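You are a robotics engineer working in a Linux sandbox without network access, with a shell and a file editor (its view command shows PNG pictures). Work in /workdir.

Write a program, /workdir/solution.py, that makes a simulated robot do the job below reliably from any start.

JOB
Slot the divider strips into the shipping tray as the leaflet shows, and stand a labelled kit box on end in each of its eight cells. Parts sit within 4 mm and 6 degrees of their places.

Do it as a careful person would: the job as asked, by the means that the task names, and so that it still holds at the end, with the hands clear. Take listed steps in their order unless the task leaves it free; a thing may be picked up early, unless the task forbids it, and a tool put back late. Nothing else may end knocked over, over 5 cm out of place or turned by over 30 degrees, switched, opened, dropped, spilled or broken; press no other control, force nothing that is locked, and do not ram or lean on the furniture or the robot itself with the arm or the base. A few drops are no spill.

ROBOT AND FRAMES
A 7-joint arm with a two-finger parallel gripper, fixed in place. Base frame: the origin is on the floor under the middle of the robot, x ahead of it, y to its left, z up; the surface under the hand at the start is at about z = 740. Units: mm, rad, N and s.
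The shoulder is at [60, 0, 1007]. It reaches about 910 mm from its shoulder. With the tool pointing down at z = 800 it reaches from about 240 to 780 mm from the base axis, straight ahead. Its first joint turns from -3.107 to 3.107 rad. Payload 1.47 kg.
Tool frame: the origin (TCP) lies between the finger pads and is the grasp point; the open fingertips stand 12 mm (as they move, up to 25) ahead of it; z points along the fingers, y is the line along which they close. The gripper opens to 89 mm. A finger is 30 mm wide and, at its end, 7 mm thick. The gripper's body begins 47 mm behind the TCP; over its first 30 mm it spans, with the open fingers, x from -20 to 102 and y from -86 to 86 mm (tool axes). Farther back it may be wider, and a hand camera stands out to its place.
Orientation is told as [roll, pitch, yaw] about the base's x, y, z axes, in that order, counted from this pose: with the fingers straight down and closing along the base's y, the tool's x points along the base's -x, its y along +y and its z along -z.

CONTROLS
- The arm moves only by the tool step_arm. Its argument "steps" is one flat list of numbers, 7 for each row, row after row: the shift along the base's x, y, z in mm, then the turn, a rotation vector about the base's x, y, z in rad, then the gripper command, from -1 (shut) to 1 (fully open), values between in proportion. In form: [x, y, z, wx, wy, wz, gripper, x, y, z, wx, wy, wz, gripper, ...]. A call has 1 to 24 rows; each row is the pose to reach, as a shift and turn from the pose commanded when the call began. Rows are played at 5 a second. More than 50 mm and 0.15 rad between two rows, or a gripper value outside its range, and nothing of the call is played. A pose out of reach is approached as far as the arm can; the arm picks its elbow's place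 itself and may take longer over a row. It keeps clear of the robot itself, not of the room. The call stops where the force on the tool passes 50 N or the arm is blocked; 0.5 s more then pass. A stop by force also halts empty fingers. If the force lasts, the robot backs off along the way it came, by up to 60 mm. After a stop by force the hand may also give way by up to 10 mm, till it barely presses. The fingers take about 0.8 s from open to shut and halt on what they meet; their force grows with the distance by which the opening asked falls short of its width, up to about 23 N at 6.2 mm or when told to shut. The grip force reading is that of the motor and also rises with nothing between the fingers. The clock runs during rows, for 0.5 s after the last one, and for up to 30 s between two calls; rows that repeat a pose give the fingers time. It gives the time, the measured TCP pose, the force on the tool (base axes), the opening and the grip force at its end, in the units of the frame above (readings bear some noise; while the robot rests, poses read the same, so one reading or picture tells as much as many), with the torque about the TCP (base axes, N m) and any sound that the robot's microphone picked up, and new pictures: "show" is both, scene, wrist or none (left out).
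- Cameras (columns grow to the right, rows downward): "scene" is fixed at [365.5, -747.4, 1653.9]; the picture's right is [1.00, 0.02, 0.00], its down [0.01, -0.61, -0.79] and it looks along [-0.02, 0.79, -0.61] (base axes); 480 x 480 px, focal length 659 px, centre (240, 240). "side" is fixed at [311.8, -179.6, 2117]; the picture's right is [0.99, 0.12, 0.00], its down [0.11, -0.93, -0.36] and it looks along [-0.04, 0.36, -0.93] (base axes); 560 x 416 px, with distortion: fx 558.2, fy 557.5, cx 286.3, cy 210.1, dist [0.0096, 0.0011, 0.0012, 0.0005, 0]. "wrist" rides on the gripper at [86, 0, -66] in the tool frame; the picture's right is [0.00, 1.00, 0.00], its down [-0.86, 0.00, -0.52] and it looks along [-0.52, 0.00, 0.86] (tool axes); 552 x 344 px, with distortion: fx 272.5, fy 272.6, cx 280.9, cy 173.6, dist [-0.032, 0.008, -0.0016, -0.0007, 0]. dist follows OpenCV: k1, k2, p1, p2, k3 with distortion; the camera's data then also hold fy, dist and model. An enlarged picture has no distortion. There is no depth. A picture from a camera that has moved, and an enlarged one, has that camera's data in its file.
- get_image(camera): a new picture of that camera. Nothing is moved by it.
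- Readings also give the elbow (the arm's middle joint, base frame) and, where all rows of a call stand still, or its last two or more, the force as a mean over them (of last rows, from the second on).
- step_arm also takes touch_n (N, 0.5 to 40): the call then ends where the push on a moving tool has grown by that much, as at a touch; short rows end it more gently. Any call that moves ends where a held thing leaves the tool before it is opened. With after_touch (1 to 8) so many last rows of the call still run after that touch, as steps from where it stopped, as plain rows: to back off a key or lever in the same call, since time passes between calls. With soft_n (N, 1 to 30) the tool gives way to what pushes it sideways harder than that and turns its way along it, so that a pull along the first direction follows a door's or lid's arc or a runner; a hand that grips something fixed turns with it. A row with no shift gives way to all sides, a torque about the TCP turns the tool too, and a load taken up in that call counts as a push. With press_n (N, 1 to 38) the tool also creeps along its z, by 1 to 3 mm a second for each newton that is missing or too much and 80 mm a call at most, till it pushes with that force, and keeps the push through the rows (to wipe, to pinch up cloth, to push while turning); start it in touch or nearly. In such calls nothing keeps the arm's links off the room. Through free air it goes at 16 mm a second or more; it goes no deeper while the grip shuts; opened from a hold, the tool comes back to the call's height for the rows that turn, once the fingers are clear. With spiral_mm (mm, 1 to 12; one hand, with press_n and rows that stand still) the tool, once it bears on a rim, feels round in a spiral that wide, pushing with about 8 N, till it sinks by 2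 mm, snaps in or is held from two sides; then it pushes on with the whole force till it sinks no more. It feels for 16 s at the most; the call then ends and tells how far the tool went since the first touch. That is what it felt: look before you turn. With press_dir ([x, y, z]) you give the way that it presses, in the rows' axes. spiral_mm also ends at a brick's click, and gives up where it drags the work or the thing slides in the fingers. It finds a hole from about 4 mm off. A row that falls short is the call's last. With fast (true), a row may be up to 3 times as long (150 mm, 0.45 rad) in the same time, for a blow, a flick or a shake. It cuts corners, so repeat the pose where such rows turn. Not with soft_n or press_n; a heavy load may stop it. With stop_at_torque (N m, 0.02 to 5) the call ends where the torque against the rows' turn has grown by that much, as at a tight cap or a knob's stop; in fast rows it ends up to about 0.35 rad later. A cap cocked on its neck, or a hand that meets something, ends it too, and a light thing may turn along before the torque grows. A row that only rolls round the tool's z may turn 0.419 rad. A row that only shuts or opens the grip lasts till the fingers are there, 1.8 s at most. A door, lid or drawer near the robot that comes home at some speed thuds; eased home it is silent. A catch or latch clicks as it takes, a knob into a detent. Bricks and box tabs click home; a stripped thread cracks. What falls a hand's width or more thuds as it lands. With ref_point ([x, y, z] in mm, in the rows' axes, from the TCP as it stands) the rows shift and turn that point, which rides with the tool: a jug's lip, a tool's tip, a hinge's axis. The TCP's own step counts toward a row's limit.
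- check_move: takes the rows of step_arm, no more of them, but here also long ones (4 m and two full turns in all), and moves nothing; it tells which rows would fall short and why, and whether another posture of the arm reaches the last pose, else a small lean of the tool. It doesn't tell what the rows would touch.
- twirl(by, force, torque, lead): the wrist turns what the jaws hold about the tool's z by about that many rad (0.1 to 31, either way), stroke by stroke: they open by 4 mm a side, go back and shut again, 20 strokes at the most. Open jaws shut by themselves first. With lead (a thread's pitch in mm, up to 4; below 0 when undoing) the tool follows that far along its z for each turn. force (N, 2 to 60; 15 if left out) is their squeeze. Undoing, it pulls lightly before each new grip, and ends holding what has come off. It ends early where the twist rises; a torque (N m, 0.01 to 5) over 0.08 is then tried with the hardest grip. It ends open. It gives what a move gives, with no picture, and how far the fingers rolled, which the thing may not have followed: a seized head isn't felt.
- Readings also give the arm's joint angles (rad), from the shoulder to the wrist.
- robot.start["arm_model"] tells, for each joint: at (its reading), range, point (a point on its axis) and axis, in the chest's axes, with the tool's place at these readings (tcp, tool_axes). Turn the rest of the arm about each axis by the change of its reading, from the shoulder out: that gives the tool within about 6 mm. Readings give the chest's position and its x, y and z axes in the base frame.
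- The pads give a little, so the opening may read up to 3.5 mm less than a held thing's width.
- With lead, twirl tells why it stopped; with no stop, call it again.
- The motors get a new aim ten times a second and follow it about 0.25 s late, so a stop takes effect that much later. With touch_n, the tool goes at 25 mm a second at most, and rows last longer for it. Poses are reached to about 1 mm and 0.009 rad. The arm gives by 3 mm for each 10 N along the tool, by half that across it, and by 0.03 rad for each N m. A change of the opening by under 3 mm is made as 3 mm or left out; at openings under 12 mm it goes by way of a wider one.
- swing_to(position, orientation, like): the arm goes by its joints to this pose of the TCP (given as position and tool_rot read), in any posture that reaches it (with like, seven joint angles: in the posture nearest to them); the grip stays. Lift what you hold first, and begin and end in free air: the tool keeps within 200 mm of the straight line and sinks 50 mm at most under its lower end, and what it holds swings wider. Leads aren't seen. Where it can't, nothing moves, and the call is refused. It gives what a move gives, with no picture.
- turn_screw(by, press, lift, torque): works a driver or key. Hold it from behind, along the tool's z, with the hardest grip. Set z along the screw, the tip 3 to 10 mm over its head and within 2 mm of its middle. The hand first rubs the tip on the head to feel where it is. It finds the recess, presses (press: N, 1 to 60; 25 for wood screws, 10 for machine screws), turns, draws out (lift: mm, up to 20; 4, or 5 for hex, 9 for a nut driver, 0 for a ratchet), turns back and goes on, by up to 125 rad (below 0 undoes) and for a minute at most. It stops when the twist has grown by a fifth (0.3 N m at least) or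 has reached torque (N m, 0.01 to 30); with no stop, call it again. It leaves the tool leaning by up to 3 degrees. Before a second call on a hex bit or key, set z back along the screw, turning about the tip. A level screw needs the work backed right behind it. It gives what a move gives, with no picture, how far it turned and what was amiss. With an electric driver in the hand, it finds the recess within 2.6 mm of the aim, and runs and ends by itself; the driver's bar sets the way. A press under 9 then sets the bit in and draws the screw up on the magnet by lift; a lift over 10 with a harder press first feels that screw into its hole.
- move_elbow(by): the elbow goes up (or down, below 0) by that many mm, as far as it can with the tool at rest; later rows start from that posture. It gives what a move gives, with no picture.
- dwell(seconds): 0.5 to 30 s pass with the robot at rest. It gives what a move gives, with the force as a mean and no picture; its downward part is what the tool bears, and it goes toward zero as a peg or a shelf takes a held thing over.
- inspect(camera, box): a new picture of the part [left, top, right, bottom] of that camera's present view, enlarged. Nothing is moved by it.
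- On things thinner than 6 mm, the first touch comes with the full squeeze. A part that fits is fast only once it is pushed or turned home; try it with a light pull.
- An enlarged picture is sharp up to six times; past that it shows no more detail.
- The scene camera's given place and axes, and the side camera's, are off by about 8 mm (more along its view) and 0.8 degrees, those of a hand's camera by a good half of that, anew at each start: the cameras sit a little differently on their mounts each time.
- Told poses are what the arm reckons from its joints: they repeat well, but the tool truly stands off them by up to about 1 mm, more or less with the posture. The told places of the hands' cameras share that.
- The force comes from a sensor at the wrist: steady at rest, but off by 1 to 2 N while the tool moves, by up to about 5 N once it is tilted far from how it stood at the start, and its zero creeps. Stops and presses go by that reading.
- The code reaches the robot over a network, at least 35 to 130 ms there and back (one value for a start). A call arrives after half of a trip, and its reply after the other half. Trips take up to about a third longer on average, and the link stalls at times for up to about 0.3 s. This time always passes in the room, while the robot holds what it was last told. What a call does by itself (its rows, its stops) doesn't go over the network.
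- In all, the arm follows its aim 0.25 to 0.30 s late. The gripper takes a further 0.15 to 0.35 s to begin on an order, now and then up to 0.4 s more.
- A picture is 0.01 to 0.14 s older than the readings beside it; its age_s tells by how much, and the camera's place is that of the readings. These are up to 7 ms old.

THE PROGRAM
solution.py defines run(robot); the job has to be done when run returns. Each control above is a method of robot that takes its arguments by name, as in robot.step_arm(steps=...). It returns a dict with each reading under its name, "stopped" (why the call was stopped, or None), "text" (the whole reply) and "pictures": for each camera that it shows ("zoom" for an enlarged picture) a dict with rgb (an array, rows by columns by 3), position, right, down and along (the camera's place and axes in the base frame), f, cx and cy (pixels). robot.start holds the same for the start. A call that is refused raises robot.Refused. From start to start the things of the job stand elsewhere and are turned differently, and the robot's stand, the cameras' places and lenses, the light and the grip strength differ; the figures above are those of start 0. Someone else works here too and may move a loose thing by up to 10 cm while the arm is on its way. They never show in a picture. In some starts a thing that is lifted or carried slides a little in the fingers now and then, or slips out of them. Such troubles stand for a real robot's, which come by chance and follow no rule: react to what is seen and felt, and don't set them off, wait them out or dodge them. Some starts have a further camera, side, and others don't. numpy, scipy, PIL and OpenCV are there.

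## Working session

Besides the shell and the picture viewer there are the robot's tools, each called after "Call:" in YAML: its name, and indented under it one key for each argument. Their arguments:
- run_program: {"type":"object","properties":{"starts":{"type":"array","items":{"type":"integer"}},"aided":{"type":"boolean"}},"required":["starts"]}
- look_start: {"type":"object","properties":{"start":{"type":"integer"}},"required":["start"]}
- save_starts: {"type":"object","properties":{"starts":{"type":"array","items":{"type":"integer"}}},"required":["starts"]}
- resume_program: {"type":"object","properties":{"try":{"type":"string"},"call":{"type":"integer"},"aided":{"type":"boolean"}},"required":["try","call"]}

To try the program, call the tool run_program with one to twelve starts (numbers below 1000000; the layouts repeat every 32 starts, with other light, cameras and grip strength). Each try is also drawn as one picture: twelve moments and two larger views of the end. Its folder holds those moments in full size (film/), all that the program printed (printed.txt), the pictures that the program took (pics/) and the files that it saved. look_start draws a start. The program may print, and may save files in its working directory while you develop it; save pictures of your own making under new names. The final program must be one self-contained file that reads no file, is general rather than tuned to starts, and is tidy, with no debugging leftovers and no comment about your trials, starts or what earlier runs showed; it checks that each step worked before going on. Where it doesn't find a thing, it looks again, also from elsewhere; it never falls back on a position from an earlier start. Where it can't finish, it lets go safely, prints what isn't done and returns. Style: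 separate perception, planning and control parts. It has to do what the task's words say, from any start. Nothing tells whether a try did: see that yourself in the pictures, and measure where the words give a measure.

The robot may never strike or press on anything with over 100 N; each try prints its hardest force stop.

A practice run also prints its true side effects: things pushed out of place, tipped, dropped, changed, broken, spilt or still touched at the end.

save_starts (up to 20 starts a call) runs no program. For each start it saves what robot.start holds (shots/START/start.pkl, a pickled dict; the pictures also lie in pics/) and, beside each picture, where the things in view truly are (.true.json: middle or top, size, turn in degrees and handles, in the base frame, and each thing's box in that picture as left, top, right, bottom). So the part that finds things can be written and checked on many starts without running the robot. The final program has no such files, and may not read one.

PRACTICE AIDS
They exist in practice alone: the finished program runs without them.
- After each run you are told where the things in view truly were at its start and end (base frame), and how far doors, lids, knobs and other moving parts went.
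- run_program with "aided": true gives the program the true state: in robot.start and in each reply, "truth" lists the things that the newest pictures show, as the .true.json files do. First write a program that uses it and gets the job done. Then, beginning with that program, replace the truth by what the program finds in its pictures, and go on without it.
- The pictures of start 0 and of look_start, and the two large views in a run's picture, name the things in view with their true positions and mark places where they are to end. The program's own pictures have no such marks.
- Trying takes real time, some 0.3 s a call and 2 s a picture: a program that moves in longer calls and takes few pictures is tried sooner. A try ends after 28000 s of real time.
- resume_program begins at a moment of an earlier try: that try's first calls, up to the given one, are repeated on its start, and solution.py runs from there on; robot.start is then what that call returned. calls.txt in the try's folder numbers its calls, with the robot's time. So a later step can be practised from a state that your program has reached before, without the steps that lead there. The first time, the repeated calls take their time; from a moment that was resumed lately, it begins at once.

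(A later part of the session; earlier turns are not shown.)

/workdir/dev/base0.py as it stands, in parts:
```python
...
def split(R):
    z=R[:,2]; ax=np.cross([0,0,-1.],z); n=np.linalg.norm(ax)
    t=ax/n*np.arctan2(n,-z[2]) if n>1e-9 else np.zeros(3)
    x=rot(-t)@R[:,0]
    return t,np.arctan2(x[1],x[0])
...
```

View /workdir/runs/004_start0/film.png

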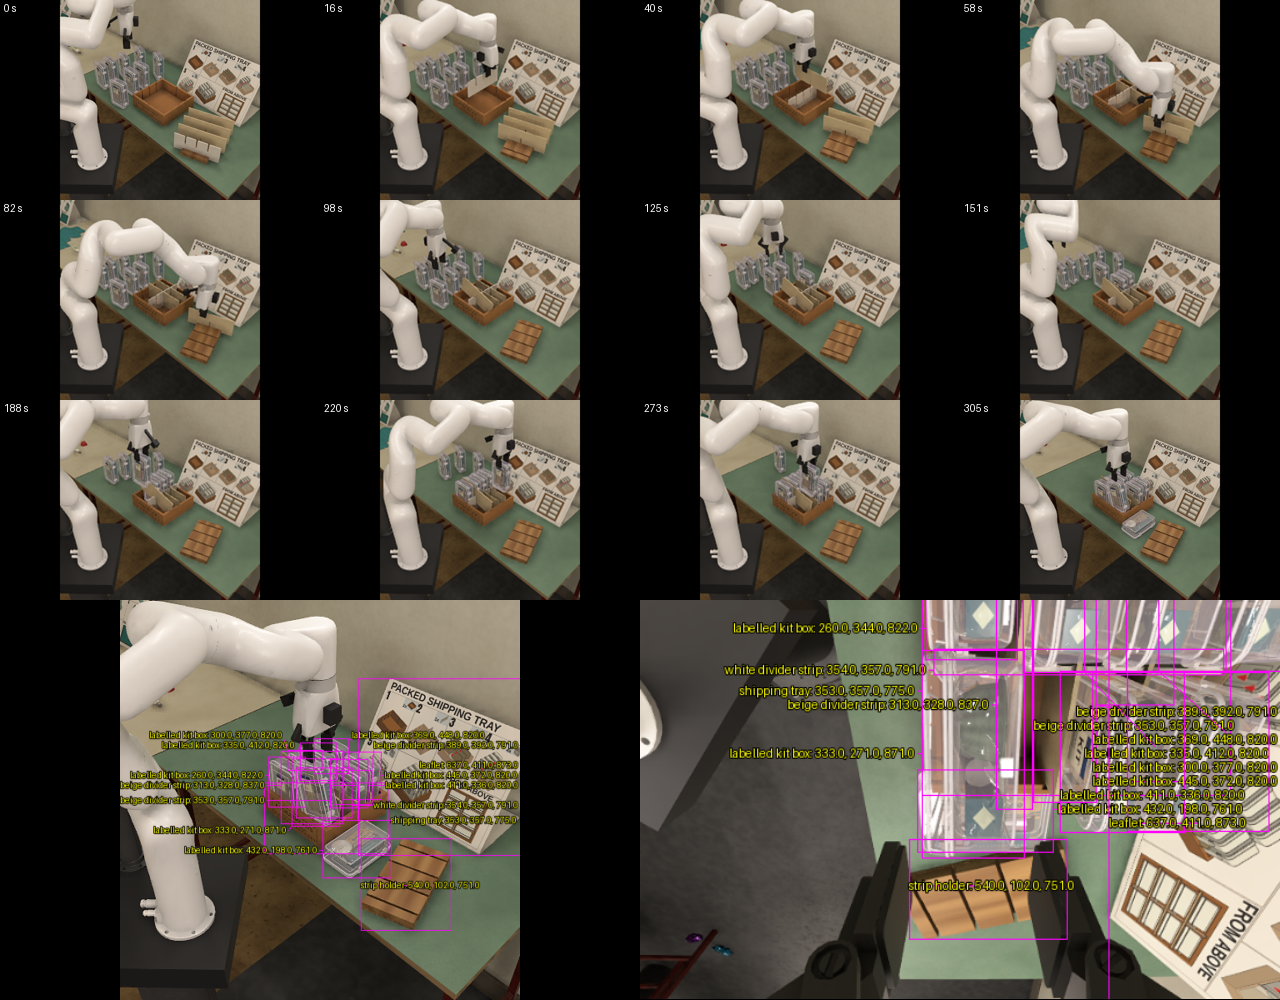

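```bash
cd /workdir; grep -vE "^(INHAND|INSERT|PLACED|MOVED|LEAN| t |grip t|t:|position|tool_rot|contact_f|ft_tor|opening|gripper_f|joint|elbow|chest)" runs/004_start0/printed.txt | sed 's/[0-9.-]\+/N/g' | sort | uniq -c | cut -c1-400; grep -E "^( t|grip t) (9[5-9]|10[0-9]|11[0-9]|1[0-9]|[0-9])\." runs/004_start0/printed.txt | cut -c1-125; ls runs/004_start0/pics | wc -l
```

```text
      1                                                                                                                                                                                                                                                                                                                                                                                                         
     12 stopped in row N: the force on the tool changed by as much as was asked; the commanded pose now lies on the row's line, as far along as the tool got
 t 3.0 [472.5, 35.3, 990.1] [0.002, 0.003, -0.45] F [0.5, 0.2, 0.1] [-0.05, 0.05, 0.0] o 29.5 0.1 None []
 t 4.2 [471.9, 35.2, 880.0] [-0.002, 0.0, -0.452] F [0.1, 0.3, 0.2] [-0.06, 0.01, 0.01] o 29.5 0.1 None []
 t 5.0 [471.8, 35.4, 880.1] [0.0, -0.002, -0.45] F [0.4, 0.2, 0.2] [-0.04, 0.06, 0.01] o 29.5 0.1 None []
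 t 7.5 [471.8, 36.1, 833.0] [0.0, 0.0, -0.45] F [0.1, 0.0, 0.4] [0.01, 0.02, 0.01] o 29.5 0.0 None []
grip t 8.9 [471.8, 36.0, 832.9] [0.0, 0.0, -0.45] F [0.1, 0.1, 0.3] [-0.02, 0.03, 0.01] o 4.1 21.7 None []
 t 10.1 [471.3, 36.2, 869.8] [0.0, 0.0, -0.45] F [0.0, 0.4, 0.0] [-0.06, 0.02, 0.01] o 4.1 20.9 None []
 t 11.3 [471.6, 35.8, 990.0] [0.0, 0.0, -0.45] F [0.4, 0.0, 0.6] [0.0, 0.08, 0.01] o 4.1 20.5 None []
 t 14.8 [374.3, 374.7, 989.8] [0.0, 0.002, -2.353] F [-0.1, 0.3, -0.3] [-0.02, 0.0, 0.01] o 4.1 20.9 None []
 t 16.0 [374.5, 374.4, 939.9] [-0.002, 0.003, -2.353] F [0.3, 0.1, 0.1] [-0.02, 0.05, 0.01] o 4.1 20.1 None []
 t 16.9 [375.1, 374.3, 930.1] [-0.002, 0.003, -2.353] F [-0.2, 0.0, 0.1] [0.01, -0.03, 0.01] o 4.1 20.1 None []
 t 99.4 [131.5, 364.3, 1000.4] [0.003, 0.0, 2.477] F [0.3, 0.4, 0.6] [-0.05, 0.06, 0.01] o 58.0 0.0 None []
 t 100.3 [132.1, 364.5, 950.1] [0.005, 0.0, 2.479] F [0.1, 0.4, 0.3] [-0.04, 0.02, 0.01] o 58.0 0.1 None []
 t 101.2 [132.1, 364.3, 949.9] [0.005, -0.002, 2.479] F [0.1, 0.1, 0.1] [-0.01, 0.03, 0.0] o 58.0 0.0 None []
 t 104.0 [131.6, 364.3, 897.1] [0.007, 0.0, 2.478] F [-0.1, -0.1, 0.3] [0.02, -0.01, 0.01] o 58.0 0.1 None []
grip t 105.7 [131.6, 364.1, 897.2] [0.002, 0.004, 2.478] F [0.3, 0.1, 0.6] [-0.02, 0.03, 0.0] o 42.0 22.5 None []
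 t 106.7 [132.2, 364.4, 912.4] [0.002, 0.004, 2.478] F [-0.2, -0.1, -1.3] [0.01, -0.02, 0.0] o 42.0 22.5 None []
 t 107.5 [131.5, 363.3, 950.2] [0.003, 0.004, 2.478] F [-0.2, 0.0, -1.4] [-0.01, -0.02, 0.0] o 42.0 22.2 None []
 t 108.7 [132.9, 363.8, 1065.5] [0.003, 0.004, 2.477] F [0.2, 0.0, -1.5] [0.01, 0.04, 0.0] o 42.0 22.8 None []
 t 110.5 [365.5, 425.0, 1066.5] [-0.002, -0.002, 2.356] F [-0.1, 0.9, -0.2] [-0.12, -0.01, 0.01] o 42.0 23.0 None []
 t 111.5 [369.7, 446.1, 1001.0] [-0.003, 0.0, 2.358] F [-0.3, -0.2, -0.5] [0.03, -0.03, 0.0] o 42.0 22.1 None []
grip t 117.8 [369.8, 445.8, 902.2] [-0.002, 0.0, 2.356] F [0.1, 0.2, 0.3] [-0.02, 0.03, 0.0] o 47.6 0.1 None []
 t 119.2 [369.9, 446.5, 942.5] [-0.002, -0.002, 2.356] F [-0.2, 0.4, -0.2] [-0.05, -0.02, 0.0] o 47.6 0.1 None []
222
```

Call:
run_program:
  starts: [1,2,3,4,5,6,7,8]
  aided: true

```text
start 1: the program ran to its end; ended at 323 s after 286 calls; force stops 0; side effects: none; picture: runs/005_start1/film.png
truly, at the start (base frame, mm): shipping tray middle [438.0, 432.0, 775.0], turned -43.0 degrees; white divider strip middle [562.0, 180.0, 789.0], turned -53.0 degrees; beige divider strip middle [610.0, 216.0, 789.0], turned -53.0 degrees; beige divider strip middle [658.0, 252.0, 789.0], turned -53.0 degrees; beige divider strip middle [706.0, 288.0, 789.0], turned -53.0 degrees; labelled kit box middle [190.0, 453.0, 815.0], turned -32.0 degrees; labelled kit box middle [237.0, 540.0, 815.0], turned -37.0 degrees; labelled kit box middle [290.0, 606.0, 815.0], turned -35.0 degrees; labelled kit box middle [390.0, 672.0, 815.0], turned -47.0 degrees; labelled kit box middle [74.0, 579.0, 815.0], turned 43.0 degrees; labelled kit box middle [119.0, 665.0, 815.0], turned -47.0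 degrees; labelled kit box middle [188.0, 685.0, 815.0], turned -50.0 degrees; labelled kit box middle [246.0, 739.0, 815.0], turned -66.0 degrees
truly, at the end (base frame, mm): shipping tray middle [438.0, 432.0, 775.0], turned -43.0 degrees; white divider strip middle [438.0, 431.0, 791.0], turned -133.0 degrees; beige divider strip middle [607.0, 219.0, 789.0], turned -53.0 degrees; beige divider strip middle [437.0, 432.0, 791.0], turned -43.0 degrees; beige divider strip middle [404.0, 394.0, 791.0], turned -43.0 degrees; labelled kit box middle [450.0, 524.0, 820.0], turned -43.0 degrees; labelled kit box middle [415.0, 486.0, 820.0], turned -42.0 degrees; labelled kit box middle [347.0, 413.0, 820.0], turned -43.0 degrees; labelled kit box middle [485.0, 389.0, 893.0], turned -43.0 degrees; labelled kit box middle [381.0, 450.0, 820.0], turned -44.0 degrees; labelled kit box middle [532.0, 452.0, 822.0], turned -43.0 degrees; labelled kit box middle [501.0, 422.0, 822.0], turned -43.0 degrees; labelled kit box middle [447.0, 347.0, 879.0], turned -38.0 degrees; strip holder middle [633.0, 233.0, 751.0], turned -53.0 degrees; leaflet middle [685.0, 515.0, 873.0], turned -45.0 degrees

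start 2: the program ran to its end; ended at 306 s after 284 calls; force stops 0; side effects: none; picture: runs/005_start2/film.png
truly, at the start (base frame, mm): shipping tray middle [390.0, 395.0, 775.0], turned -43.0 degrees; white divider strip middle [525.0, 53.0, 789.0], turned -34.0 degrees; beige divider strip middle [558.0, 103.0, 789.0], turned -34.0 degrees; beige divider strip middle [591.0, 153.0, 789.0], turned -34.0 degrees; beige divider strip middle [624.0, 203.0, 789.0], turned -34.0 degrees; labelled kit box middle [151.0, 404.0, 815.0], turned -62.0 degrees; labelled kit box middle [190.0, 477.0, 815.0], turned -55.0 degrees; labelled kit box middle [244.0, 540.0, 815.0], turned -23.0 degrees; labelled kit box middle [328.0, 627.0, 815.0], turned -17.0 degrees; labelled kit box middle [42.0, 538.0, 815.0], turned -26.0 degrees; labelled kit box middle [101.0, 611.0, 815.0], turned -54.0 degrees; labelled kit box middle [160.0, 654.0, 815.0], turned -46.0 degrees; labelled kit box middle [267.0, 763.0, 815.0], turned -23.0 degrees; strip holder middle [574.0, 128.0, 751.0], turned -34.0 degrees
truly, at the end (base frame, mm): shipping tray middle [394.0, 388.0, 775.0], turned -43.0 degrees; white divider strip middle [395.0, 389.0, 791.0], turned -133.0 degrees; beige divider strip middle [429.0, 426.0, 791.0], turned -43.0 degrees; beige divider strip middle [395.0, 389.0, 791.0], turned -43.0 degrees; beige divider strip middle [363.0, 352.0, 835.0], turned -41.0 degrees; labelled kit box middle [405.0, 479.0, 820.0], turned -43.0 degrees; labelled kit box middle [371.0, 443.0, 820.0], turned -43.0 degrees; labelled kit box middle [302.0, 371.0, 820.0], turned -42.0 degrees; labelled kit box middle [419.0, 335.0, 820.0], turned -42.0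 degrees; labelled kit box middle [336.0, 407.0, 820.0], turned -41.0 degrees; labelled kit box middle [484.0, 408.0, 820.0], turned -43.0 degrees; labelled kit box middle [451.0, 370.0, 820.0], turned -44.0 degrees; labelled kit box middle [385.0, 296.0, 881.0], turned -45.0 degrees; strip holder middle [574.0, 126.0, 751.0], turned -34.0 degrees; leaflet middle [642.0, 477.0, 873.0], turned -44.0 degrees

start 3: the program ran to its end; ended at 311 s after 284 calls; force stops 0; side effects: none; picture: runs/005_start3/film.png
truly, at the start (base frame, mm): shipping tray middle [482.0, 255.0, 775.0], turned -29.0 degrees; white divider strip middle [624.0, 14.0, 789.0], turned -51.0 degrees; beige divider strip middle [671.0, 52.0, 789.0], turned -51.0 degrees; beige divider strip middle [718.0, 89.0, 789.0], turned -51.0 degrees; beige divider strip middle [764.0, 127.0, 789.0], turned -51.0 degrees; labelled kit box middle [255.0, 332.0, 815.0], turned -35.0 degrees; labelled kit box middle [295.0, 399.0, 815.0], turned -45.0 degrees; labelled kit box middle [360.0, 440.0, 815.0], turned -47.0 degrees; labelled kit box middle [444.0, 516.0, 815.0], turned -34.0 degrees; labelled kit box middle [126.0, 463.0, 815.0], turned -32.0 degrees; labelled kit box middle [229.0, 502.0, 815.0], turned -45.0 degrees; labelled kit box middle [284.0, 553.0, 815.0], turned -43.0 degrees; labelled kit box middle [398.0, 677.0, 815.0], turned -62.0 degrees
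truly, at the end (base frame, mm): shipping tray middle [483.0, 256.0, 775.0], turned -29.0 degrees; white divider strip middle [483.0, 257.0, 791.0], turned -119.0 degrees; beige divider strip middle [508.0, 300.0, 791.0], turned -29.0 degrees; beige divider strip middle [483.0, 256.0, 791.0], turned -29.0 degrees; beige divider strip middle [459.0, 213.0, 791.0], turned -29.0 degrees; labelled kit box middle [472.0, 347.0, 820.0], turned -29.0 degrees; labelled kit box middle [447.0, 303.0, 820.0], turned -29.0 degrees; labelled kit box middle [567.0, 296.0, 820.0], turned -29.0 degrees; labelled kit box middle [519.0, 211.0, 821.0], turned -29.0 degrees; labelled kit box middle [185.0, 350.0, 761.0], turned 65.0 degrees; labelled kit box middle [399.0, 216.0, 820.0], turned -29.0 degrees; labelled kit box middle [542.0, 252.0, 820.0], turned -29.0 degrees; labelled kit box middle [505.0, 170.0, 883.0], turned -27.0 degrees; strip holder middle [694.0, 70.0, 751.0], turned -51.0 degrees; leaflet middle [774.0, 331.0, 873.0], turned -44.0 degrees

start 4: the program ran to its end; ended at 303 s after 287 calls; force stops 0; side effects: sh kit5 on the floor; sh kit7 is still touched; picture: runs/005_start4/film.png
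truly, at the start (base frame, mm): shipping tray middle [470.0, 316.0, 775.0], turned -42.0 degrees; white divider strip middle [591.0, 72.0, 789.0], turned -56.0 degrees; beige divider strip middle [640.0, 106.0, 789.0], turned -56.0 degrees; beige divider strip middle [690.0, 139.0, 789.0], turned -56.0 degrees; beige divider strip middle [739.0, 173.0, 789.0], turned -56.0 degrees; labelled kit box middle [267.0, 412.0, 815.0], turned -43.0 degrees; labelled kit box middle [330.0, 449.0, 815.0], turned -32.0 degrees; labelled kit box middle [378.0, 503.0, 815.0], turned -42.0 degrees; labelled kit box middle [460.0, 586.0, 815.0], turned -55.0 degrees; labelled kit box middle [144.0, 526.0, 815.0], turned -27.0 degrees; labelled kit box middle [204.0, 575.0, 815.0], turned -51.0 degrees; labelled kit box middle [280.0, 644.0, 815.0], turned -46.0 degrees; labelled kit box middle [354.0, 683.0, 815.0], turned 141.0 degrees
truly, at the end (base frame, mm): shipping tray middle [515.0, 274.0, 775.0], turned -29.0 degrees; white divider strip middle [567.0, 158.0, 852.0], turned -119.0 degrees; beige divider strip middle [597.0, 212.0, 840.0], turned -17.0 degrees; beige divider strip middle [566.0, 156.0, 851.0], turned -35.0 degrees; beige divider strip middle [551.0, 130.0, 891.0], turned -19.0 degrees; labelled kit box middle [505.0, 372.0, 822.0], turned -29.0 degrees; labelled kit box middle [483.0, 333.0, 822.0], turned -29.0 degrees; labelled kit box middle [599.0, 285.0, 826.0], turned 59.0 degrees; labelled kit box middle [188.0, 137.0, 67.0], turned 74.0 degrees; labelled kit box middle [484.0, 271.0, 826.0], turned -67.0 degrees; labelled kit box middle [355.0, 3.0, 21.0], turned 12.0 degrees; labelled kit box middle [620.0, 370.0, 835.0], turned -16.0 degrees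; labelled kit box middle [515.0, 201.0, 939.0], turned -24.0 degrees; strip holder middle [661.0, 120.0, 751.0], turned -55.0 degrees; leaflet middle [731.0, 460.0, 873.0], turned -43.0 degrees

start 5: the program ran to its end; ended at 332 s after 285 calls; force stops 0; side effects: none; picture: runs/005_start5/film.png
truly, at the start (base frame, mm): shipping tray middle [475.0, 311.0, 775.0], turned -52.0 degrees; white divider strip middle [647.0, 4.0, 789.0], turned -23.0 degrees; beige divider strip middle [671.0, 59.0, 789.0], turned -23.0 degrees; beige divider strip middle [695.0, 114.0, 789.0], turned -23.0 degrees; beige divider strip middle [718.0, 169.0, 789.0], turned -23.0 degrees; labelled kit box middle [225.0, 351.0, 815.0], turned -33.0 degrees; labelled kit box middle [293.0, 419.0, 815.0], turned -32.0 degrees; labelled kit box middle [344.0, 481.0, 815.0], turned -50.0 degrees; labelled kit box middle [398.0, 530.0, 815.0], turned -30.0 degrees; labelled kit box middle [144.0, 455.0, 815.0], turned -54.0 degrees; labelled kit box middle [207.0, 502.0, 815.0], turned -38.0 degrees; labelled kit box middle [217.0, 622.0, 815.0], turned -44.0 degrees; labelled kit box middle [395.0, 669.0, 815.0], turned -67.0 degrees
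truly, at the end (base frame, mm): shipping tray middle [476.0, 312.0, 775.0], turned -52.0 degrees; white divider strip middle [477.0, 312.0, 791.0], turned -142.0 degrees; beige divider strip middle [516.0, 343.0, 791.0], turned -52.0 degrees; beige divider strip middle [477.0, 312.0, 791.0], turned -52.0 degrees; beige divider strip middle [437.0, 281.0, 791.0], turned -52.0 degrees; labelled kit box middle [502.0, 401.0, 820.0], turned -52.0 degrees; labelled kit box middle [422.0, 339.0, 820.0], turned -52.0 degrees; labelled kit box middle [568.0, 315.0, 820.0], turned -52.0 degrees; labelled kit box middle [528.0, 285.0, 820.0], turned -52.0 degrees; labelled kit box middle [463.0, 369.0, 820.0], turned -53.0 degrees; labelled kit box middle [382.0, 309.0, 820.0], turned -52.0 degrees; labelled kit box middle [492.0, 256.0, 821.0], turned -52.0 degrees; labelled kit box middle [461.0, 223.0, 883.0], turned -50.0 degrees; leaflet middle [720.0, 409.0, 873.0], turned -45.0 degrees; strip holder middle [683.0, 86.0, 751.0], turned -23.0 degrees

start 6: the program ran to its end; ended at 183 s after 282 calls; force stops 0; side effects: none; picture: runs/005_start6/film.png
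truly, at the start (base frame, mm): shipping tray middle [536.0, 257.0, 775.0], turned -47.0 degrees; white divider strip middle [607.0, -2.0, 789.0], turned -67.0 degrees; beige divider strip middle [662.0, 22.0, 789.0], turned -67.0 degrees; beige divider strip middle [717.0, 45.0, 789.0], turned -67.0 degrees; beige divider strip middle [772.0, 69.0, 789.0], turned -67.0 degrees; labelled kit box middle [299.0, 322.0, 815.0], turned -40.0 degrees; labelled kit box middle [362.0, 365.0, 815.0], turned -41.0 degrees; labelled kit box middle [409.0, 429.0, 815.0], turned -43.0 degrees; labelled kit box middle [558.0, 485.0, 815.0], turned -59.0 degrees; labelled kit box middle [167.0, 399.0, 815.0], turned -51.0 degrees; labelled kit box middle [232.0, 457.0, 815.0], turned -32.0 degrees; labelled kit box middle [292.0, 531.0, 815.0], turned -60.0 degrees; labelled kit box middle [394.0, 620.0, 815.0], turned 18.0 degrees; strip holder middle [689.0, 34.0, 751.0], turned -67.0 degrees
truly, at the end (base frame, mm): shipping tray middle [536.0, 257.0, 775.0], turned -47.0 degrees; white divider strip middle [607.0, -2.0, 789.0], turned -67.0 degrees; beige divider strip middle [662.0, 22.0, 789.0], turned -67.0 degrees; beige divider strip middle [717.0, 45.0, 789.0], turned -67.0 degrees; beige divider strip middle [772.0, 69.0, 789.0], turned -67.0 degrees; labelled kit box middle [299.0, 322.0, 815.0], turned -40.0 degrees; labelled kit box middle [362.0, 365.0, 815.0], turned -41.0 degrees; labelled kit box middle [409.0, 429.0, 815.0], turned -43.0 degrees; labelled kit box middle [558.0, 485.0, 815.0], turned -59.0 degrees; labelled kit box middle [167.0, 399.0, 815.0], turned -51.0 degrees; labelled kit box middle [232.0, 457.0, 815.0], turned -32.0 degrees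; labelled kit box middle [292.0, 531.0, 815.0], turned -60.0 degrees; labelled kit box middle [394.0, 620.0, 815.0], turned 18.0 degrees

start 7: the program ran to its end; ended at 301 s after 285 calls; force stops 0; side effects: none; picture: runs/005_start7/film.png
truly, at the start (base frame, mm): shipping tray middle [450.0, 303.0, 775.0], turned -46.0 degrees; white divider strip middle [593.0, 3.0, 789.0], turned -51.0 degrees; beige divider strip middle [640.0, 41.0, 789.0], turned -51.0 degrees; beige divider strip middle [686.0, 79.0, 789.0], turned -51.0 degrees; beige divider strip middle [733.0, 116.0, 789.0], turned -51.0 degrees; labelled kit box middle [211.0, 355.0, 815.0], turned -45.0 degrees; labelled kit box middle [264.0, 432.0, 815.0], turned -44.0 degrees; labelled kit box middle [337.0, 460.0, 815.0], turned -36.0 degrees; labelled kit box middle [423.0, 574.0, 815.0], turned -31.0 degrees; labelled kit box middle [115.0, 465.0, 815.0], turned -26.0 degrees; labelled kit box middle [188.0, 527.0, 815.0], turned -45.0 degrees; labelled kit box middle [253.0, 596.0, 815.0], turned -52.0 degrees; labelled kit box middle [346.0, 683.0, 815.0], turned 45.0 degrees; strip holder middle [663.0, 60.0, 751.0], turned -51.0 degrees; leaflet middle [711.0, 399.0, 873.0], turned -45.0 degrees
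truly, at the end (base frame, mm): shipping tray middle [423.0, 280.0, 775.0], turned -40.0 degrees; white divider strip middle [423.0, 281.0, 791.0], turned -130.0 degrees; beige divider strip middle [455.0, 319.0, 791.0], turned -40.0 degrees; beige divider strip middle [423.0, 280.0, 791.0], turned -40.0 degrees; beige divider strip middle [395.0, 241.0, 838.0], turned -41.0 degrees; labelled kit box middle [430.0, 373.0, 820.0], turned -41.0 degrees; labelled kit box middle [365.0, 298.0, 820.0], turned -40.0 degrees; labelled kit box middle [335.0, 261.0, 820.0], turned -41.0 degrees; labelled kit box middle [644.0, 176.0, 773.0], turned 132.0 degrees; labelled kit box middle [397.0, 334.0, 820.0], turned -40.0 degrees; labelled kit box middle [512.0, 302.0, 820.0], turned -40.0 degrees; labelled kit box middle [479.0, 265.0, 820.0], turned -40.0 degrees; labelled kit box middle [743.0, -87.0, 761.0], turned -161.0 degrees; strip holder middle [661.0, 58.0, 751.0], turned -51.0 degrees; leaflet middle [711.0, 399.0, 873.0], turned -45.0 degrees

start 8: the program ran to its end; ended at 326 s after 288 calls; force stops 0; side effects: sh kit7 on the floor; picture: runs/005_start8/film.png
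truly, at the start (base frame, mm): shipping tray middle [537.0, 337.0, 775.0], turned -44.0 degrees; white divider strip middle [597.0, 57.0, 789.0], turned -55.0 degrees; beige divider strip middle [646.0, 91.0, 789.0], turned -55.0 degrees; beige divider strip middle [695.0, 125.0, 789.0], turned -55.0 degrees; beige divider strip middle [745.0, 159.0, 789.0], turned -55.0 degrees; labelled kit box middle [279.0, 360.0, 815.0], turned -49.0 degrees; labelled kit box middle [346.0, 411.0, 815.0], turned -32.0 degrees; labelled kit box middle [406.0, 478.0, 815.0], turned -34.0 degrees; labelled kit box middle [475.0, 563.0, 815.0], turned -19.0 degrees; labelled kit box middle [192.0, 487.0, 815.0], turned -58.0 degrees; labelled kit box middle [234.0, 558.0, 815.0], turned -47.0 degrees; labelled kit box middle [297.0, 594.0, 815.0], turned -51.0 degrees; labelled kit box middle [442.0, 708.0, 815.0], turned -76.0 degrees
truly, at the end (base frame, mm): shipping tray middle [535.0, 335.0, 775.0], turned -44.0 degrees; white divider strip middle [535.0, 335.0, 791.0], turned -134.0 degrees; beige divider strip middle [570.0, 371.0, 791.0], turned -44.0 degrees; beige divider strip middle [536.0, 335.0, 791.0], turned -44.0 degrees; beige divider strip middle [501.0, 299.0, 791.0], turned -44.0 degrees; labelled kit box middle [548.0, 425.0, 820.0], turned -44.0 degrees; labelled kit box middle [513.0, 392.0, 820.0], turned -45.0 degrees; labelled kit box middle [625.0, 352.0, 820.0], turned -44.0 degrees; labelled kit box middle [557.0, 278.0, 820.0], turned -43.0 degrees; labelled kit box middle [478.0, 355.0, 820.0], turned -44.0 degrees; labelled kit box middle [442.0, 318.0, 820.0], turned -43.0 degrees; labelled kit box middle [589.0, 317.0, 820.0], turned -44.0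 degrees; labelled kit box middle [357.0, 21.0, 21.0], turned -79.0 degrees; strip holder middle [669.0, 107.0, 751.0], turned -55.0 degrees; leaflet middle [817.0, 377.0, 873.0], turned -44.0 degrees
```

```bash
cd /workdir; ls runs
```

```text
002_start1
003_start1
004_start0
005_start1
005_start2
005_start3
005_start4
005_start5
005_start6
005_start7
005_start8
```

```bash
cd /workdir; cat runs/005_start*/printed.txt | grep -vE "^(INHAND|INSERT|PLACED|MOVED|LEAN| t |grip t|t:|position|tool_rot|contact_f|ft_tor|opening|gripper_f|joint|elbow|chest| *$)" | sed 's/[0-9.-]\+/N/g' | cut -c1-260| sort | uniq -c | sort -rn | head -20; head -30 runs/005_start6/printed.txt | cut -c1-300; python3 - <<'EOF'
import re,numpy as np
for s in (1,2,3,4,5,7,8):
    prev=None;k=0
    for l in open(f'/workdir/runs/005_start{s}/printed.txt'):
        if l.startswith('MOVED'):
            v=[float(x) for x in re.findall(r'-?\d+\.?\d*',l)]
            if np.hypot(v[0]-v[4],v[1]-v[5])>6: print(s,k,l.strip())
        if l.startswith('INHAND'):
            w=l.split()
            if w[1]=='none': print(s,k,'none');continue
            v=np.array([float(x) for x in re.findall(r'-?\d+\.?\d*',l)])
            if w[1]=='lift':
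                k+=1
                if abs(v[2]-(44 if w[2]=='divider' else 82))>2.5: print(s,k,l.strip())
            elif w[1]!='in' and np.abs(v[:3]-prev[:3]).max()>2: print(s,k,l.strip(),prev[:3])
            prev=v
EOF
```

```text
     81 stopped in row N: the force on the tool changed by as much as was asked; the commanded pose now lies on the row's line, as far along as the tool got
     45 out of reach, approached as far as the arm can: row N (row N: joint N, N at its end (N is at the shoulder); short by N mm and N rad)
     43 out of reach, approached as far as the arm can: row N (row N: the arm would meet the robot's body; short by N mm and N rad)
     31 out of reach, approached as far as the arm can: row N (row N: joint N at its end (N is at the shoulder); short by N mm and N rad)
      3 stopped in row N: the held thing left the tool; the commanded pose is now the measured one
      2 heard: thud
      1 heard: thud, thud
t: 2.4
position: [445.9, -0.9, 1044.4]
tool_rot: [0.0, -0.007, 1.131]
contact_force: [0.1, -0.2, -0.1]
ft_torque: [0.03, 0.01, -0.01]
opening: 29.6
gripper_force: 0.1
joint angles: [2.442, -1.838, -0.454, 1.958, -1.377, 2.69, -3.06]
elbow: [300.9, -172.0, 975.0]
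out of reach, approached as far as the arm can: row 9 (row 9: the arm would meet the robot's body; short by 5.0 mm and 0.105 rad)
joints allow a turn about the tool's z of: [6.283, 0.0]
chest position: [-0.0, 0.1, 1006.9]
chest axes: [[1.0, 0.0001, 0.0], [-0.0001, 1.0, 0.0], [0.0, 0.0, 1.0]]
 t 2.4 [445.9, -0.9, 1044.4] [0.0, -0.007, 1.131] F [0.1, -0.2, -0.1] [0.03, 0.01, -0.01] o 29.6 0.1 None []
t: 3.2
position: [445.8, -0.9, 1044.4]
tool_rot: [-0.002, -0.003, 1.129]
contact_force: [0.0, 0.0, -0.1]
ft_torque: [0.01, 0.01, -0.01]
opening: 29.6
gripper_force: 0.1
joint angles: [2.44, -1.836, -0.456, 1.958, -1.377, 2.69, -3.058]
elbow: [300.1, -173.1, 976.0]
out of reach, approached as far as the arm can: row 1 (row 1: joint 7 at its end (1 is at the shoulder); short by 8.0 mm and 0.14 rad)
joints allow a turn about the tool's z of: [6.283, 0.0]
chest position: [-0.0, 0.1, 1006.9]
chest axes: [[1.0, 0.0, 0.0], [0.0, 1.0, 0.0], [0.0, 0.0, 1.0]]
 t 3.2 [445.8, -0.9, 1044.4] [-0.002, -0.003, 1.129] F [0.0, 0.0, -0.1] [0.01, 0.01, -0.01] o 29.6 0.1 None []
t: 4.1
position: [445.8, -0.9, 1044.5]
1 2 INHAND lift divider [-31.9  -0.3  80.8] -53.0 0 [745.0, 833.0] 0.0
1 2 INHAND up divider [-30.8  -0.  200.3] -53.0 0 [745.0, 833.0] 0.0 [-31.9  -0.3  80.8]
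1 2 INHAND over divider [-35.3 -49.4 200.3] -133.0 0 [747.0, 835.0] 0.0 [-30.8  -0.  200.3]
1 2 INHAND over divider [-35.5 -49.2 149.1] -133.0 0 [747.0, 835.0] 0.0 [-35.3 -49.4 200.3]
2 5 MOVED shipping tray [389.0, 393.0, 775.0] -43.0 [394.0, 388.0, 775.0] -43.0 0
2 7 INHAND over kit [ 6.1  7.5 72.8] -43.0 11 [860.0, 1027.0] 44.0 [ 0.1 -0.5 81. ]
2 11 INHAND over kit [ 2.7  3.  50.4] -43.0 10 [880.0, 1046.0] 44.0 [ 0.2 -0.3 81.4]
3 7 INHAND up kit [ 67.1 -88.6 249.9] -45.0 0 [740.0, 890.0] 31.1 [-0.5 -0.6 81.6]
3 7 INHAND over kit [-11.5 -68.8 244.8] -28.0 0 [745.0, 895.0] 0.0 [ 67.1 -88.6 249.9]
3 7 INHAND over kit [ -0.3 -48.2 180.3] -28.0 0 [745.0, 895.0] 0.0 [-11.5 -68.8 244.8]
3 9 INHAND up kit [ 1.8  0.2 87.5] -47.0 0 [902.0, 1052.0] 42.0 [ 2.1 -0.1 81.4]
3 12 INHAND over kit [-8.6 -5.3 82.9] -28.0 9 [899.0, 1062.0] 42.3 [ -8.1 -10.8  80.6]
4 4 INHAND up divider [-35.3  -0.9  42.8] -56.0 2 [901.0, 992.0] 4.0 [-34.9  -1.6  44.9]
4 4 INHAND over divider [-41.3  -0.8  25.7] -42.0 23 [843.0, 1010.0] 4.0 [-34.8  -1.   44.1]
4 4 MOVED shipping tray [469.0, 315.0, 775.0] -42.0 [475.0, 309.0, 775.0] -42.0 0
4 5 MOVED shipping tray [475.0, 309.0, 775.0] -42.0 [491.0, 279.0, 775.0] -38.0 0
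4 8 MOVED shipping tray [495.0, 276.0, 775.0] -37.0 [501.0, 280.0, 775.0] -35.0 0
4 9 MOVED shipping tray [501.0, 280.0, 775.0] -35.0 [507.0, 283.0, 775.0] -34.0 0
4 10 INHAND up kit [ 0.3 -0.3 80.5] -46.0 6 [904.0, 1062.0] 42.0 [-0.2 -0.2 83.1]
4 10 INHAND over kit [-1.7  0.5 82.9] -34.0 1 [908.0, 1059.0] 42.0 [ 0.3 -0.3 80.5]
4 10 INHAND over kit [18.7 12.2 76.7] -30.0 21 [842.0, 1019.0] 44.4 [-1.7  0.5 82.9]
4 11 INHAND over kit [-11.1  -1.1  79.9] -33.0 9 [901.0, 1065.0] 42.0 [-0.3  2.1 81.5]
4 11 INHAND over kit [-6.1  9.1 68.2] -32.0 8 [874.0, 1030.0] 45.2 [-11.1  -1.1  79.9]
4 11 MOVED shipping tray [509.0, 287.0, 775.0] -33.0 [515.0, 292.0, 775.0] -31.0 0
4 12 INHAND up kit [-3.9 -9.1 79.7] 141.0 4 [900.0, 1054.0] 43.2 [-2.9 -9.5 81.8]
4 12 MOVED shipping tray [515.0, 292.0, 775.0] -31.0 [514.0, 275.0, 775.0] -30.0 0
4 12 INHAND over kit [-2.7 -9.1 76.6] -29.0 10 [869.0, 1026.0] 44.0 [-3.9 -9.9 81.3]
7 4 INHAND over divider [-35.1  -0.7  47.9] -46.0 4 [890.0, 994.0] 3.9 [-35.8  -1.4  43.6]
7 7 INHAND over kit [ 4.1  2.7 53.5] -46.0 7 [882.0, 1045.0] 43.7 [ 1.1 -0.1 81.3]
7 11 INHAND over kit [-2.8 10.8 73.8] -46.0 10 [864.0, 1026.0] 44.8 [ 0.4 -0.1 80.8]
7 12 INHAND over kit [-9.7  0.7 81.5] -46.0 9 [907.0, 1070.0] 42.0 [-8.7  4.2 80.9]
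7 12 MOVED shipping tray [450.0, 303.0, 775.0] -46.0 [436.0, 273.0, 775.0] -37.0 0
7 12 INHAND over kit [-23.7   1.   69.6] -37.0 27 [856.0, 1035.0] 42.0 [-9.7  0.7 81.5]
7 12 MOVED shipping tray [436.0, 273.0, 775.0] -37.0 [423.0, 279.0, 775.0] -40.0 0
8 6 INHAND up kit [ 0.2 -0.7 79.2] -32.0 0 [908.0, 1059.0] 42.1 [ 0.9 -0.3 81.5]
8 12 INHAND lift kit [-18.7 -14.9  78.8] -77.0 2 [752.0, 904.0] 44.7
8 12 INHAND over kit [-17.6 -13.8  79.2] -43.0 21 [902.0, 1078.0] 44.5 [-17.5 -13.2  77.1]
```

```bash
cd /workdir; for s in 1 3 8; do echo == $s; grep -vE "^(t:|position|tool_rot|contact_f|ft_tor|opening|gripper_f|joint|elbow|chest| *$)" runs/005_start$s/printed.txt | grep -B5 -A3 "held thing left the tool; the commanded pose is now the measured one$" | cut -c1-150; done; for s in 1 2 3 4 5 7 8; do echo == $s; grep INSERT runs/005_start$s/printed.txt | awk '{printf "%s ", $6}'; echo; grep -E "^elbow" runs/005_start$s/printed.txt | awk '{printf "%s ", $4}'; echo; grep -E "^grip.* o 42" runs/005_start$s/printed.txt | head -1 | cut -c 90-140; done; grep -B3 -A3 "^INHAND" runs/005_start4/printed.txt | head -24 | cut -c1-150
```

```text
== 1
 t 29.2 [588.8, 244.8, 990.0] [-0.002, 0.002, -0.924] F [-0.2, 0.2, 0.1] [-0.02, -0.04, -0.01] o 29.9 0.0 None []
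 t 30.4 [588.7, 244.3, 880.7] [-0.002, 0.002, -0.925] F [-0.3, -0.5, 0.3] [0.05, -0.04, -0.01] o 29.9 0.1 None []
 t 31.2 [587.8, 244.0, 880.2] [-0.002, 0.002, -0.925] F [0.1, 0.3, -0.1] [-0.05, 0.02, -0.01] o 29.9 0.0 None []
 t 33.7 [588.2, 244.9, 832.4] [-0.004, 0.002, -0.923] F [0.2, 0.5, 0.4] [-0.08, 0.04, 0.0] o 29.9 0.1 None []
grip t 35.1 [588.1, 244.8, 832.7] [-0.003, 0.002, -0.925] F [-0.4, 0.3, -0.1] [-0.04, -0.05, 0.0] o 4.1 25.0 None []
stopped in row 3: the held thing left the tool; the commanded pose is now the measured one
 t 36.4 [588.3, 244.6, 869.9] [-0.002, 0.002, -0.925] F [0.0, 0.6, -0.4] [-0.1, 0.01, -0.02] o 0.0 22.9 stopped in row 3: the held thing left the tool
INHAND lift divider [-31.9  -0.3  80.8] -53.0 0 [745.0, 833.0] 0.0
 t 37.6 [588.5, 243.6, 989.3] [-0.003, 0.002, -0.923] F [-0.2, 0.3, -0.6] [-0.05, 0.0, -0.01] o 0.0 22.9 None []
== 3
 t 14.8 [495.5, 279.5, 990.1] [-0.002, 0.0, -2.075] F [-0.3, -0.5, -0.1] [0.06, -0.02, 0.0] o 3.9 25.5 None []
INHAND over divider [-27.1  -0.4  43.1] -119.0 0 [902.0, 992.0] 3.9
 t 15.9 [496.2, 279.8, 939.7] [-0.003, 0.004, -2.075] F [0.1, -0.3, -0.2] [0.03, 0.03, 0.01] o 3.9 25.9 None []
INHAND over divider [-27.2  -0.   43.7] -119.0 0 [851.0, 941.0] 3.9
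 t 16.8 [495.6, 279.6, 930.2] [-0.002, 0.004, -2.075] F [0.2, -0.2, -0.3] [0.04, 0.05, 0.0] o 3.9 25.7 None []
stopped in row 12: the held thing left the tool; the commanded pose is now the measured one
INSERT t 20.0 [495.6, 279.8, 861.8] [-0.004, 0.002, -2.073] F [0.1, -0.3, -0.5] [0.05, 0.03, 0.0] o 0.0 20.8 stopped in row 12: the held thing left th
INHAND in divider [-27.5  -0.2  70.7] -119.0 0 [747.0, 835.0] 0.0
grip t 21.2 [495.7, 279.8, 861.7] [-0.004, 0.002, -2.073] F [0.1, -0.2, -0.3] [0.04, 0.03, 0.0] o 19.9 0.1 None []
--
grip t 161.9 [125.7, 462.4, 897.0] [0.002, -0.006, 2.585] F [0.1, 0.1, -0.6] [0.0, 0.06, 0.0] o 42.0 28.0 None []
 t 162.9 [125.1, 461.2, 911.6] [0.002, -0.006, 2.585] F [0.0, -0.4, -2.1] [0.04, 0.03, 0.0] o 42.0 27.6 None []
INHAND lift kit [-0.5 -0.6 81.6] -32.0 0 [755.0, 905.0] 42.0
 t 163.9 [125.5, 461.6, 949.9] [0.005, -0.007, 2.583] F [-0.2, -0.5, -1.8] [0.05, 0.01, -0.01] o 42.0 27.3 None []
heard: thud
stopped in row 3: the held thing left the tool; the commanded pose is now the measured one
 t 165.2 [125.8, 462.0, 1065.1] [0.0, -0.003, 2.583] F [0.5, -0.2, -0.5] [0.01, 0.09, 0.0] o 31.1 1.1 stopped in row 3: the held thing left the tool; 
INHAND up kit [ 67.1 -88.6 249.9] -45.0 0 [740.0, 890.0] 31.1
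 t 167.6 [423.7, 237.3, 1064.8] [0.0, -0.005, 2.636] F [0.1, -0.2, -0.6] [0.0, 0.0, 0.02] o 0.0 22.7 None []
== 8
== 1
834.6] 827.9] 835.1] 835.1] 901.7] 911.3] 911.1] 911.5] 901.6] 911.4] 991.5] 970.5] 
1191.2] 1228.9] 1229.2] 1258.0] 1187.8] 1229.1] 1264.0] 1284.9] 1200.1] 1144.9] 1259.1] 1242.0] 1272.8] 1292.9] 
5, 0.01] o 42.0 28.5 None []
== 2
835.3] 834.2] 834.6] 869.8] 902.0] 911.6] 1013.1] 911.4] 902.0] 911.4] 1005.7] 968.5] 
1238.8] 1229.1] 1260.1] 1291.0] 1237.2] 1268.1] 1296.0] 1295.9] 1301.1] 1240.9] 1272.0] 1296.1] 1297.2] 1298.2] 
02] o 42.0 28.0 None []
== 3
861.8] 834.9] 834.6] 835.7] 902.0] 911.0] 897.1] 902.0] 907.7] 911.0] 911.0] 971.2] 
1273.2] 1266.1] 1283.0] 1293.9] 1269.9] 1290.2] 1302.1] 1303.8] 1248.0] 1271.9] 1287.1] 1301.0] 
02, 0.01] o 42.0 27.5 None []
== 4
894.1] 893.4] 910.3] 917.2] 992.5] 915.8] 978.9] 966.5] 994.4] 1006.8] 1015.4] 1011.8] 
1266.0] 1260.8] 1283.9] 1300.9] 1298.2] 1298.2] 1266.1] 1280.9] 1300.0] 1304.0] 1232.1] 1264.2] 1264.0] 1284.8] 1284.0] 1284.8] 1182.0] 1295.9] 1297.0] 1298.1] 
01] o 42.0 28.1 None []
== 5
834.9] 835.1] 835.7] 835.4] 900.9] 911.3] 911.1] 911.4] 901.8] 911.1] 910.9] 968.4] 
1233.2] 1233.1] 1261.9] 1283.0] 1242.0] 1270.0] 1289.2] 1300.0] 1240.2] 1269.8] 1289.0] 1303.0] 
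] o 42.0 28.6 None []
== 7
834.7] 834.7] 834.3] 893.1] 902.9] 911.4] 1009.5] 915.6] 902.0] 911.2] 1016.4] 1011.1] 
1205.1] 1234.0] 1265.1] 1299.9] 1257.0] 1281.9] 1300.9] 1301.0] 1303.9] 1252.9] 1278.1] 1300.0] 1299.1] 1147.0] 1298.0] 1297.9] 1297.9] 
6, -0.01] o 42.0 27.8 None []
== 8
835.4] 835.2] 835.0] 834.7] 902.1] 912.3] 911.9] 912.4] 903.2] 912.2] 911.9] 972.8] 
1211.0] 1203.0] 1239.1] 1264.1] 1202.1] 1243.9] 1271.1] 1288.1] 1183.9] 1227.1] 1262.0] 1169.1] 1294.0] 1287.1] 
1] o 42.1 27.6 None []
 t 7.4 [575.3, 95.0, 832.7] [-0.004, -0.004, -0.974] F [0.1, -0.2, -0.1] [0.03, 0.01, 0.0] o 29.6 0.0 None []
grip t 8.8 [575.4, 95.1, 832.7] [-0.004, -0.004, -0.974] F [0.0, -0.3, -0.3] [0.06, -0.04, 0.0] o 4.0 25.9 None []
 t 10.0 [575.5, 95.3, 870.6] [-0.004, -0.004, -0.974] F [0.1, -0.1, 0.0] [0.01, 0.03, -0.01] o 4.0 25.3 None []
INHAND lift divider [-27.4  -1.   43.6] -56.0 0 [783.0, 871.0] 4.0
 t 11.3 [575.1, 94.8, 989.9] [-0.005, -0.002, -0.974] F [-0.1, 0.0, -0.6] [0.0, -0.01, -0.01] o 4.0 25.4 None []
INHAND up divider [-28.1  -1.   42.9] -56.0 0 [902.0, 991.0] 4.0
 t 14.1 [488.5, 336.7, 989.8] [-0.002, 0.0, -2.304] F [-0.1, -0.1, 0.4] [0.02, -0.01, -0.01] o 4.0 25.6 None []
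INHAND over divider [-29.2   0.   43.8] -132.0 0 [902.0, 990.0] 4.0
 t 15.2 [488.4, 337.0, 940.3] [-0.004, 0.002, -2.302] F [0.2, 0.1, 0.2] [-0.01, 0.04, -0.01] o 4.0 26.2 None []
INHAND over divider [-30.   -0.4  43.3] -132.0 0 [852.0, 941.0] 4.0
 t 16.2 [488.5, 337.3, 930.6] [-0.004, 0.0, -2.302] F [0.2, 0.0, 0.1] [0.01, 0.03, 0.0] o 4.0 25.6 None []
t: 18.7
position: [489.6, 336.9, 894.1]
--
chest axes: [[1.0, 0.0, 0.0], [0.0, 1.0, 0.0], [0.0, 0.0, 1.0]]
stopped in row 8: the force on the tool changed by as much as was asked; the commanded pose now lies on the row's line, as far along as the tool got
INSERT t 18.7 [489.6, 336.9, 894.1] [-0.002, -0.009, -2.304] F [0.1, 0.0, -0.2] [0.0, 0.01, -0.01] o 4.0 25.5 stopped in row 8: the force on the tool 
INHAND in divider [-30.4   0.1  42.4] -132.0 2 [804.0, 900.0] 4.0
grip t 20.0 [488.6, 336.7, 894.5] [0.004, -0.002, -2.304] F [0.2, -0.1, 0.0] [0.01, 0.03, -0.01] o 20.0 0.1 None []
 t 21.0 [488.5, 336.5, 953.9] [0.004, -0.002, -2.304] F [-0.1, 0.1, -0.3] [-0.02, -0.01, -0.01] o 20.0 0.0 None []
 t 22.7 [488.4, 336.7, 989.3] [0.0, 0.0, -2.304] F [0.2, 0.0, 0.3] [0.0, 0.03, -0.01] o 20.0 0.0 None []
--
 t 31.0 [619.3, 134.4, 833.9] [0.0, 0.01, -0.977] F [0.2, -0.2, -0.2] [0.03, 0.03, -0.01] o 30.0 0.0 None []
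grip t 32.2 [619.4, 134.6, 834.0] [0.002, 0.01, -0.977] F [0.2, 0.2, -0.2] [0.07, -0.07, 0.01] o 4.0 25.4 None []
```

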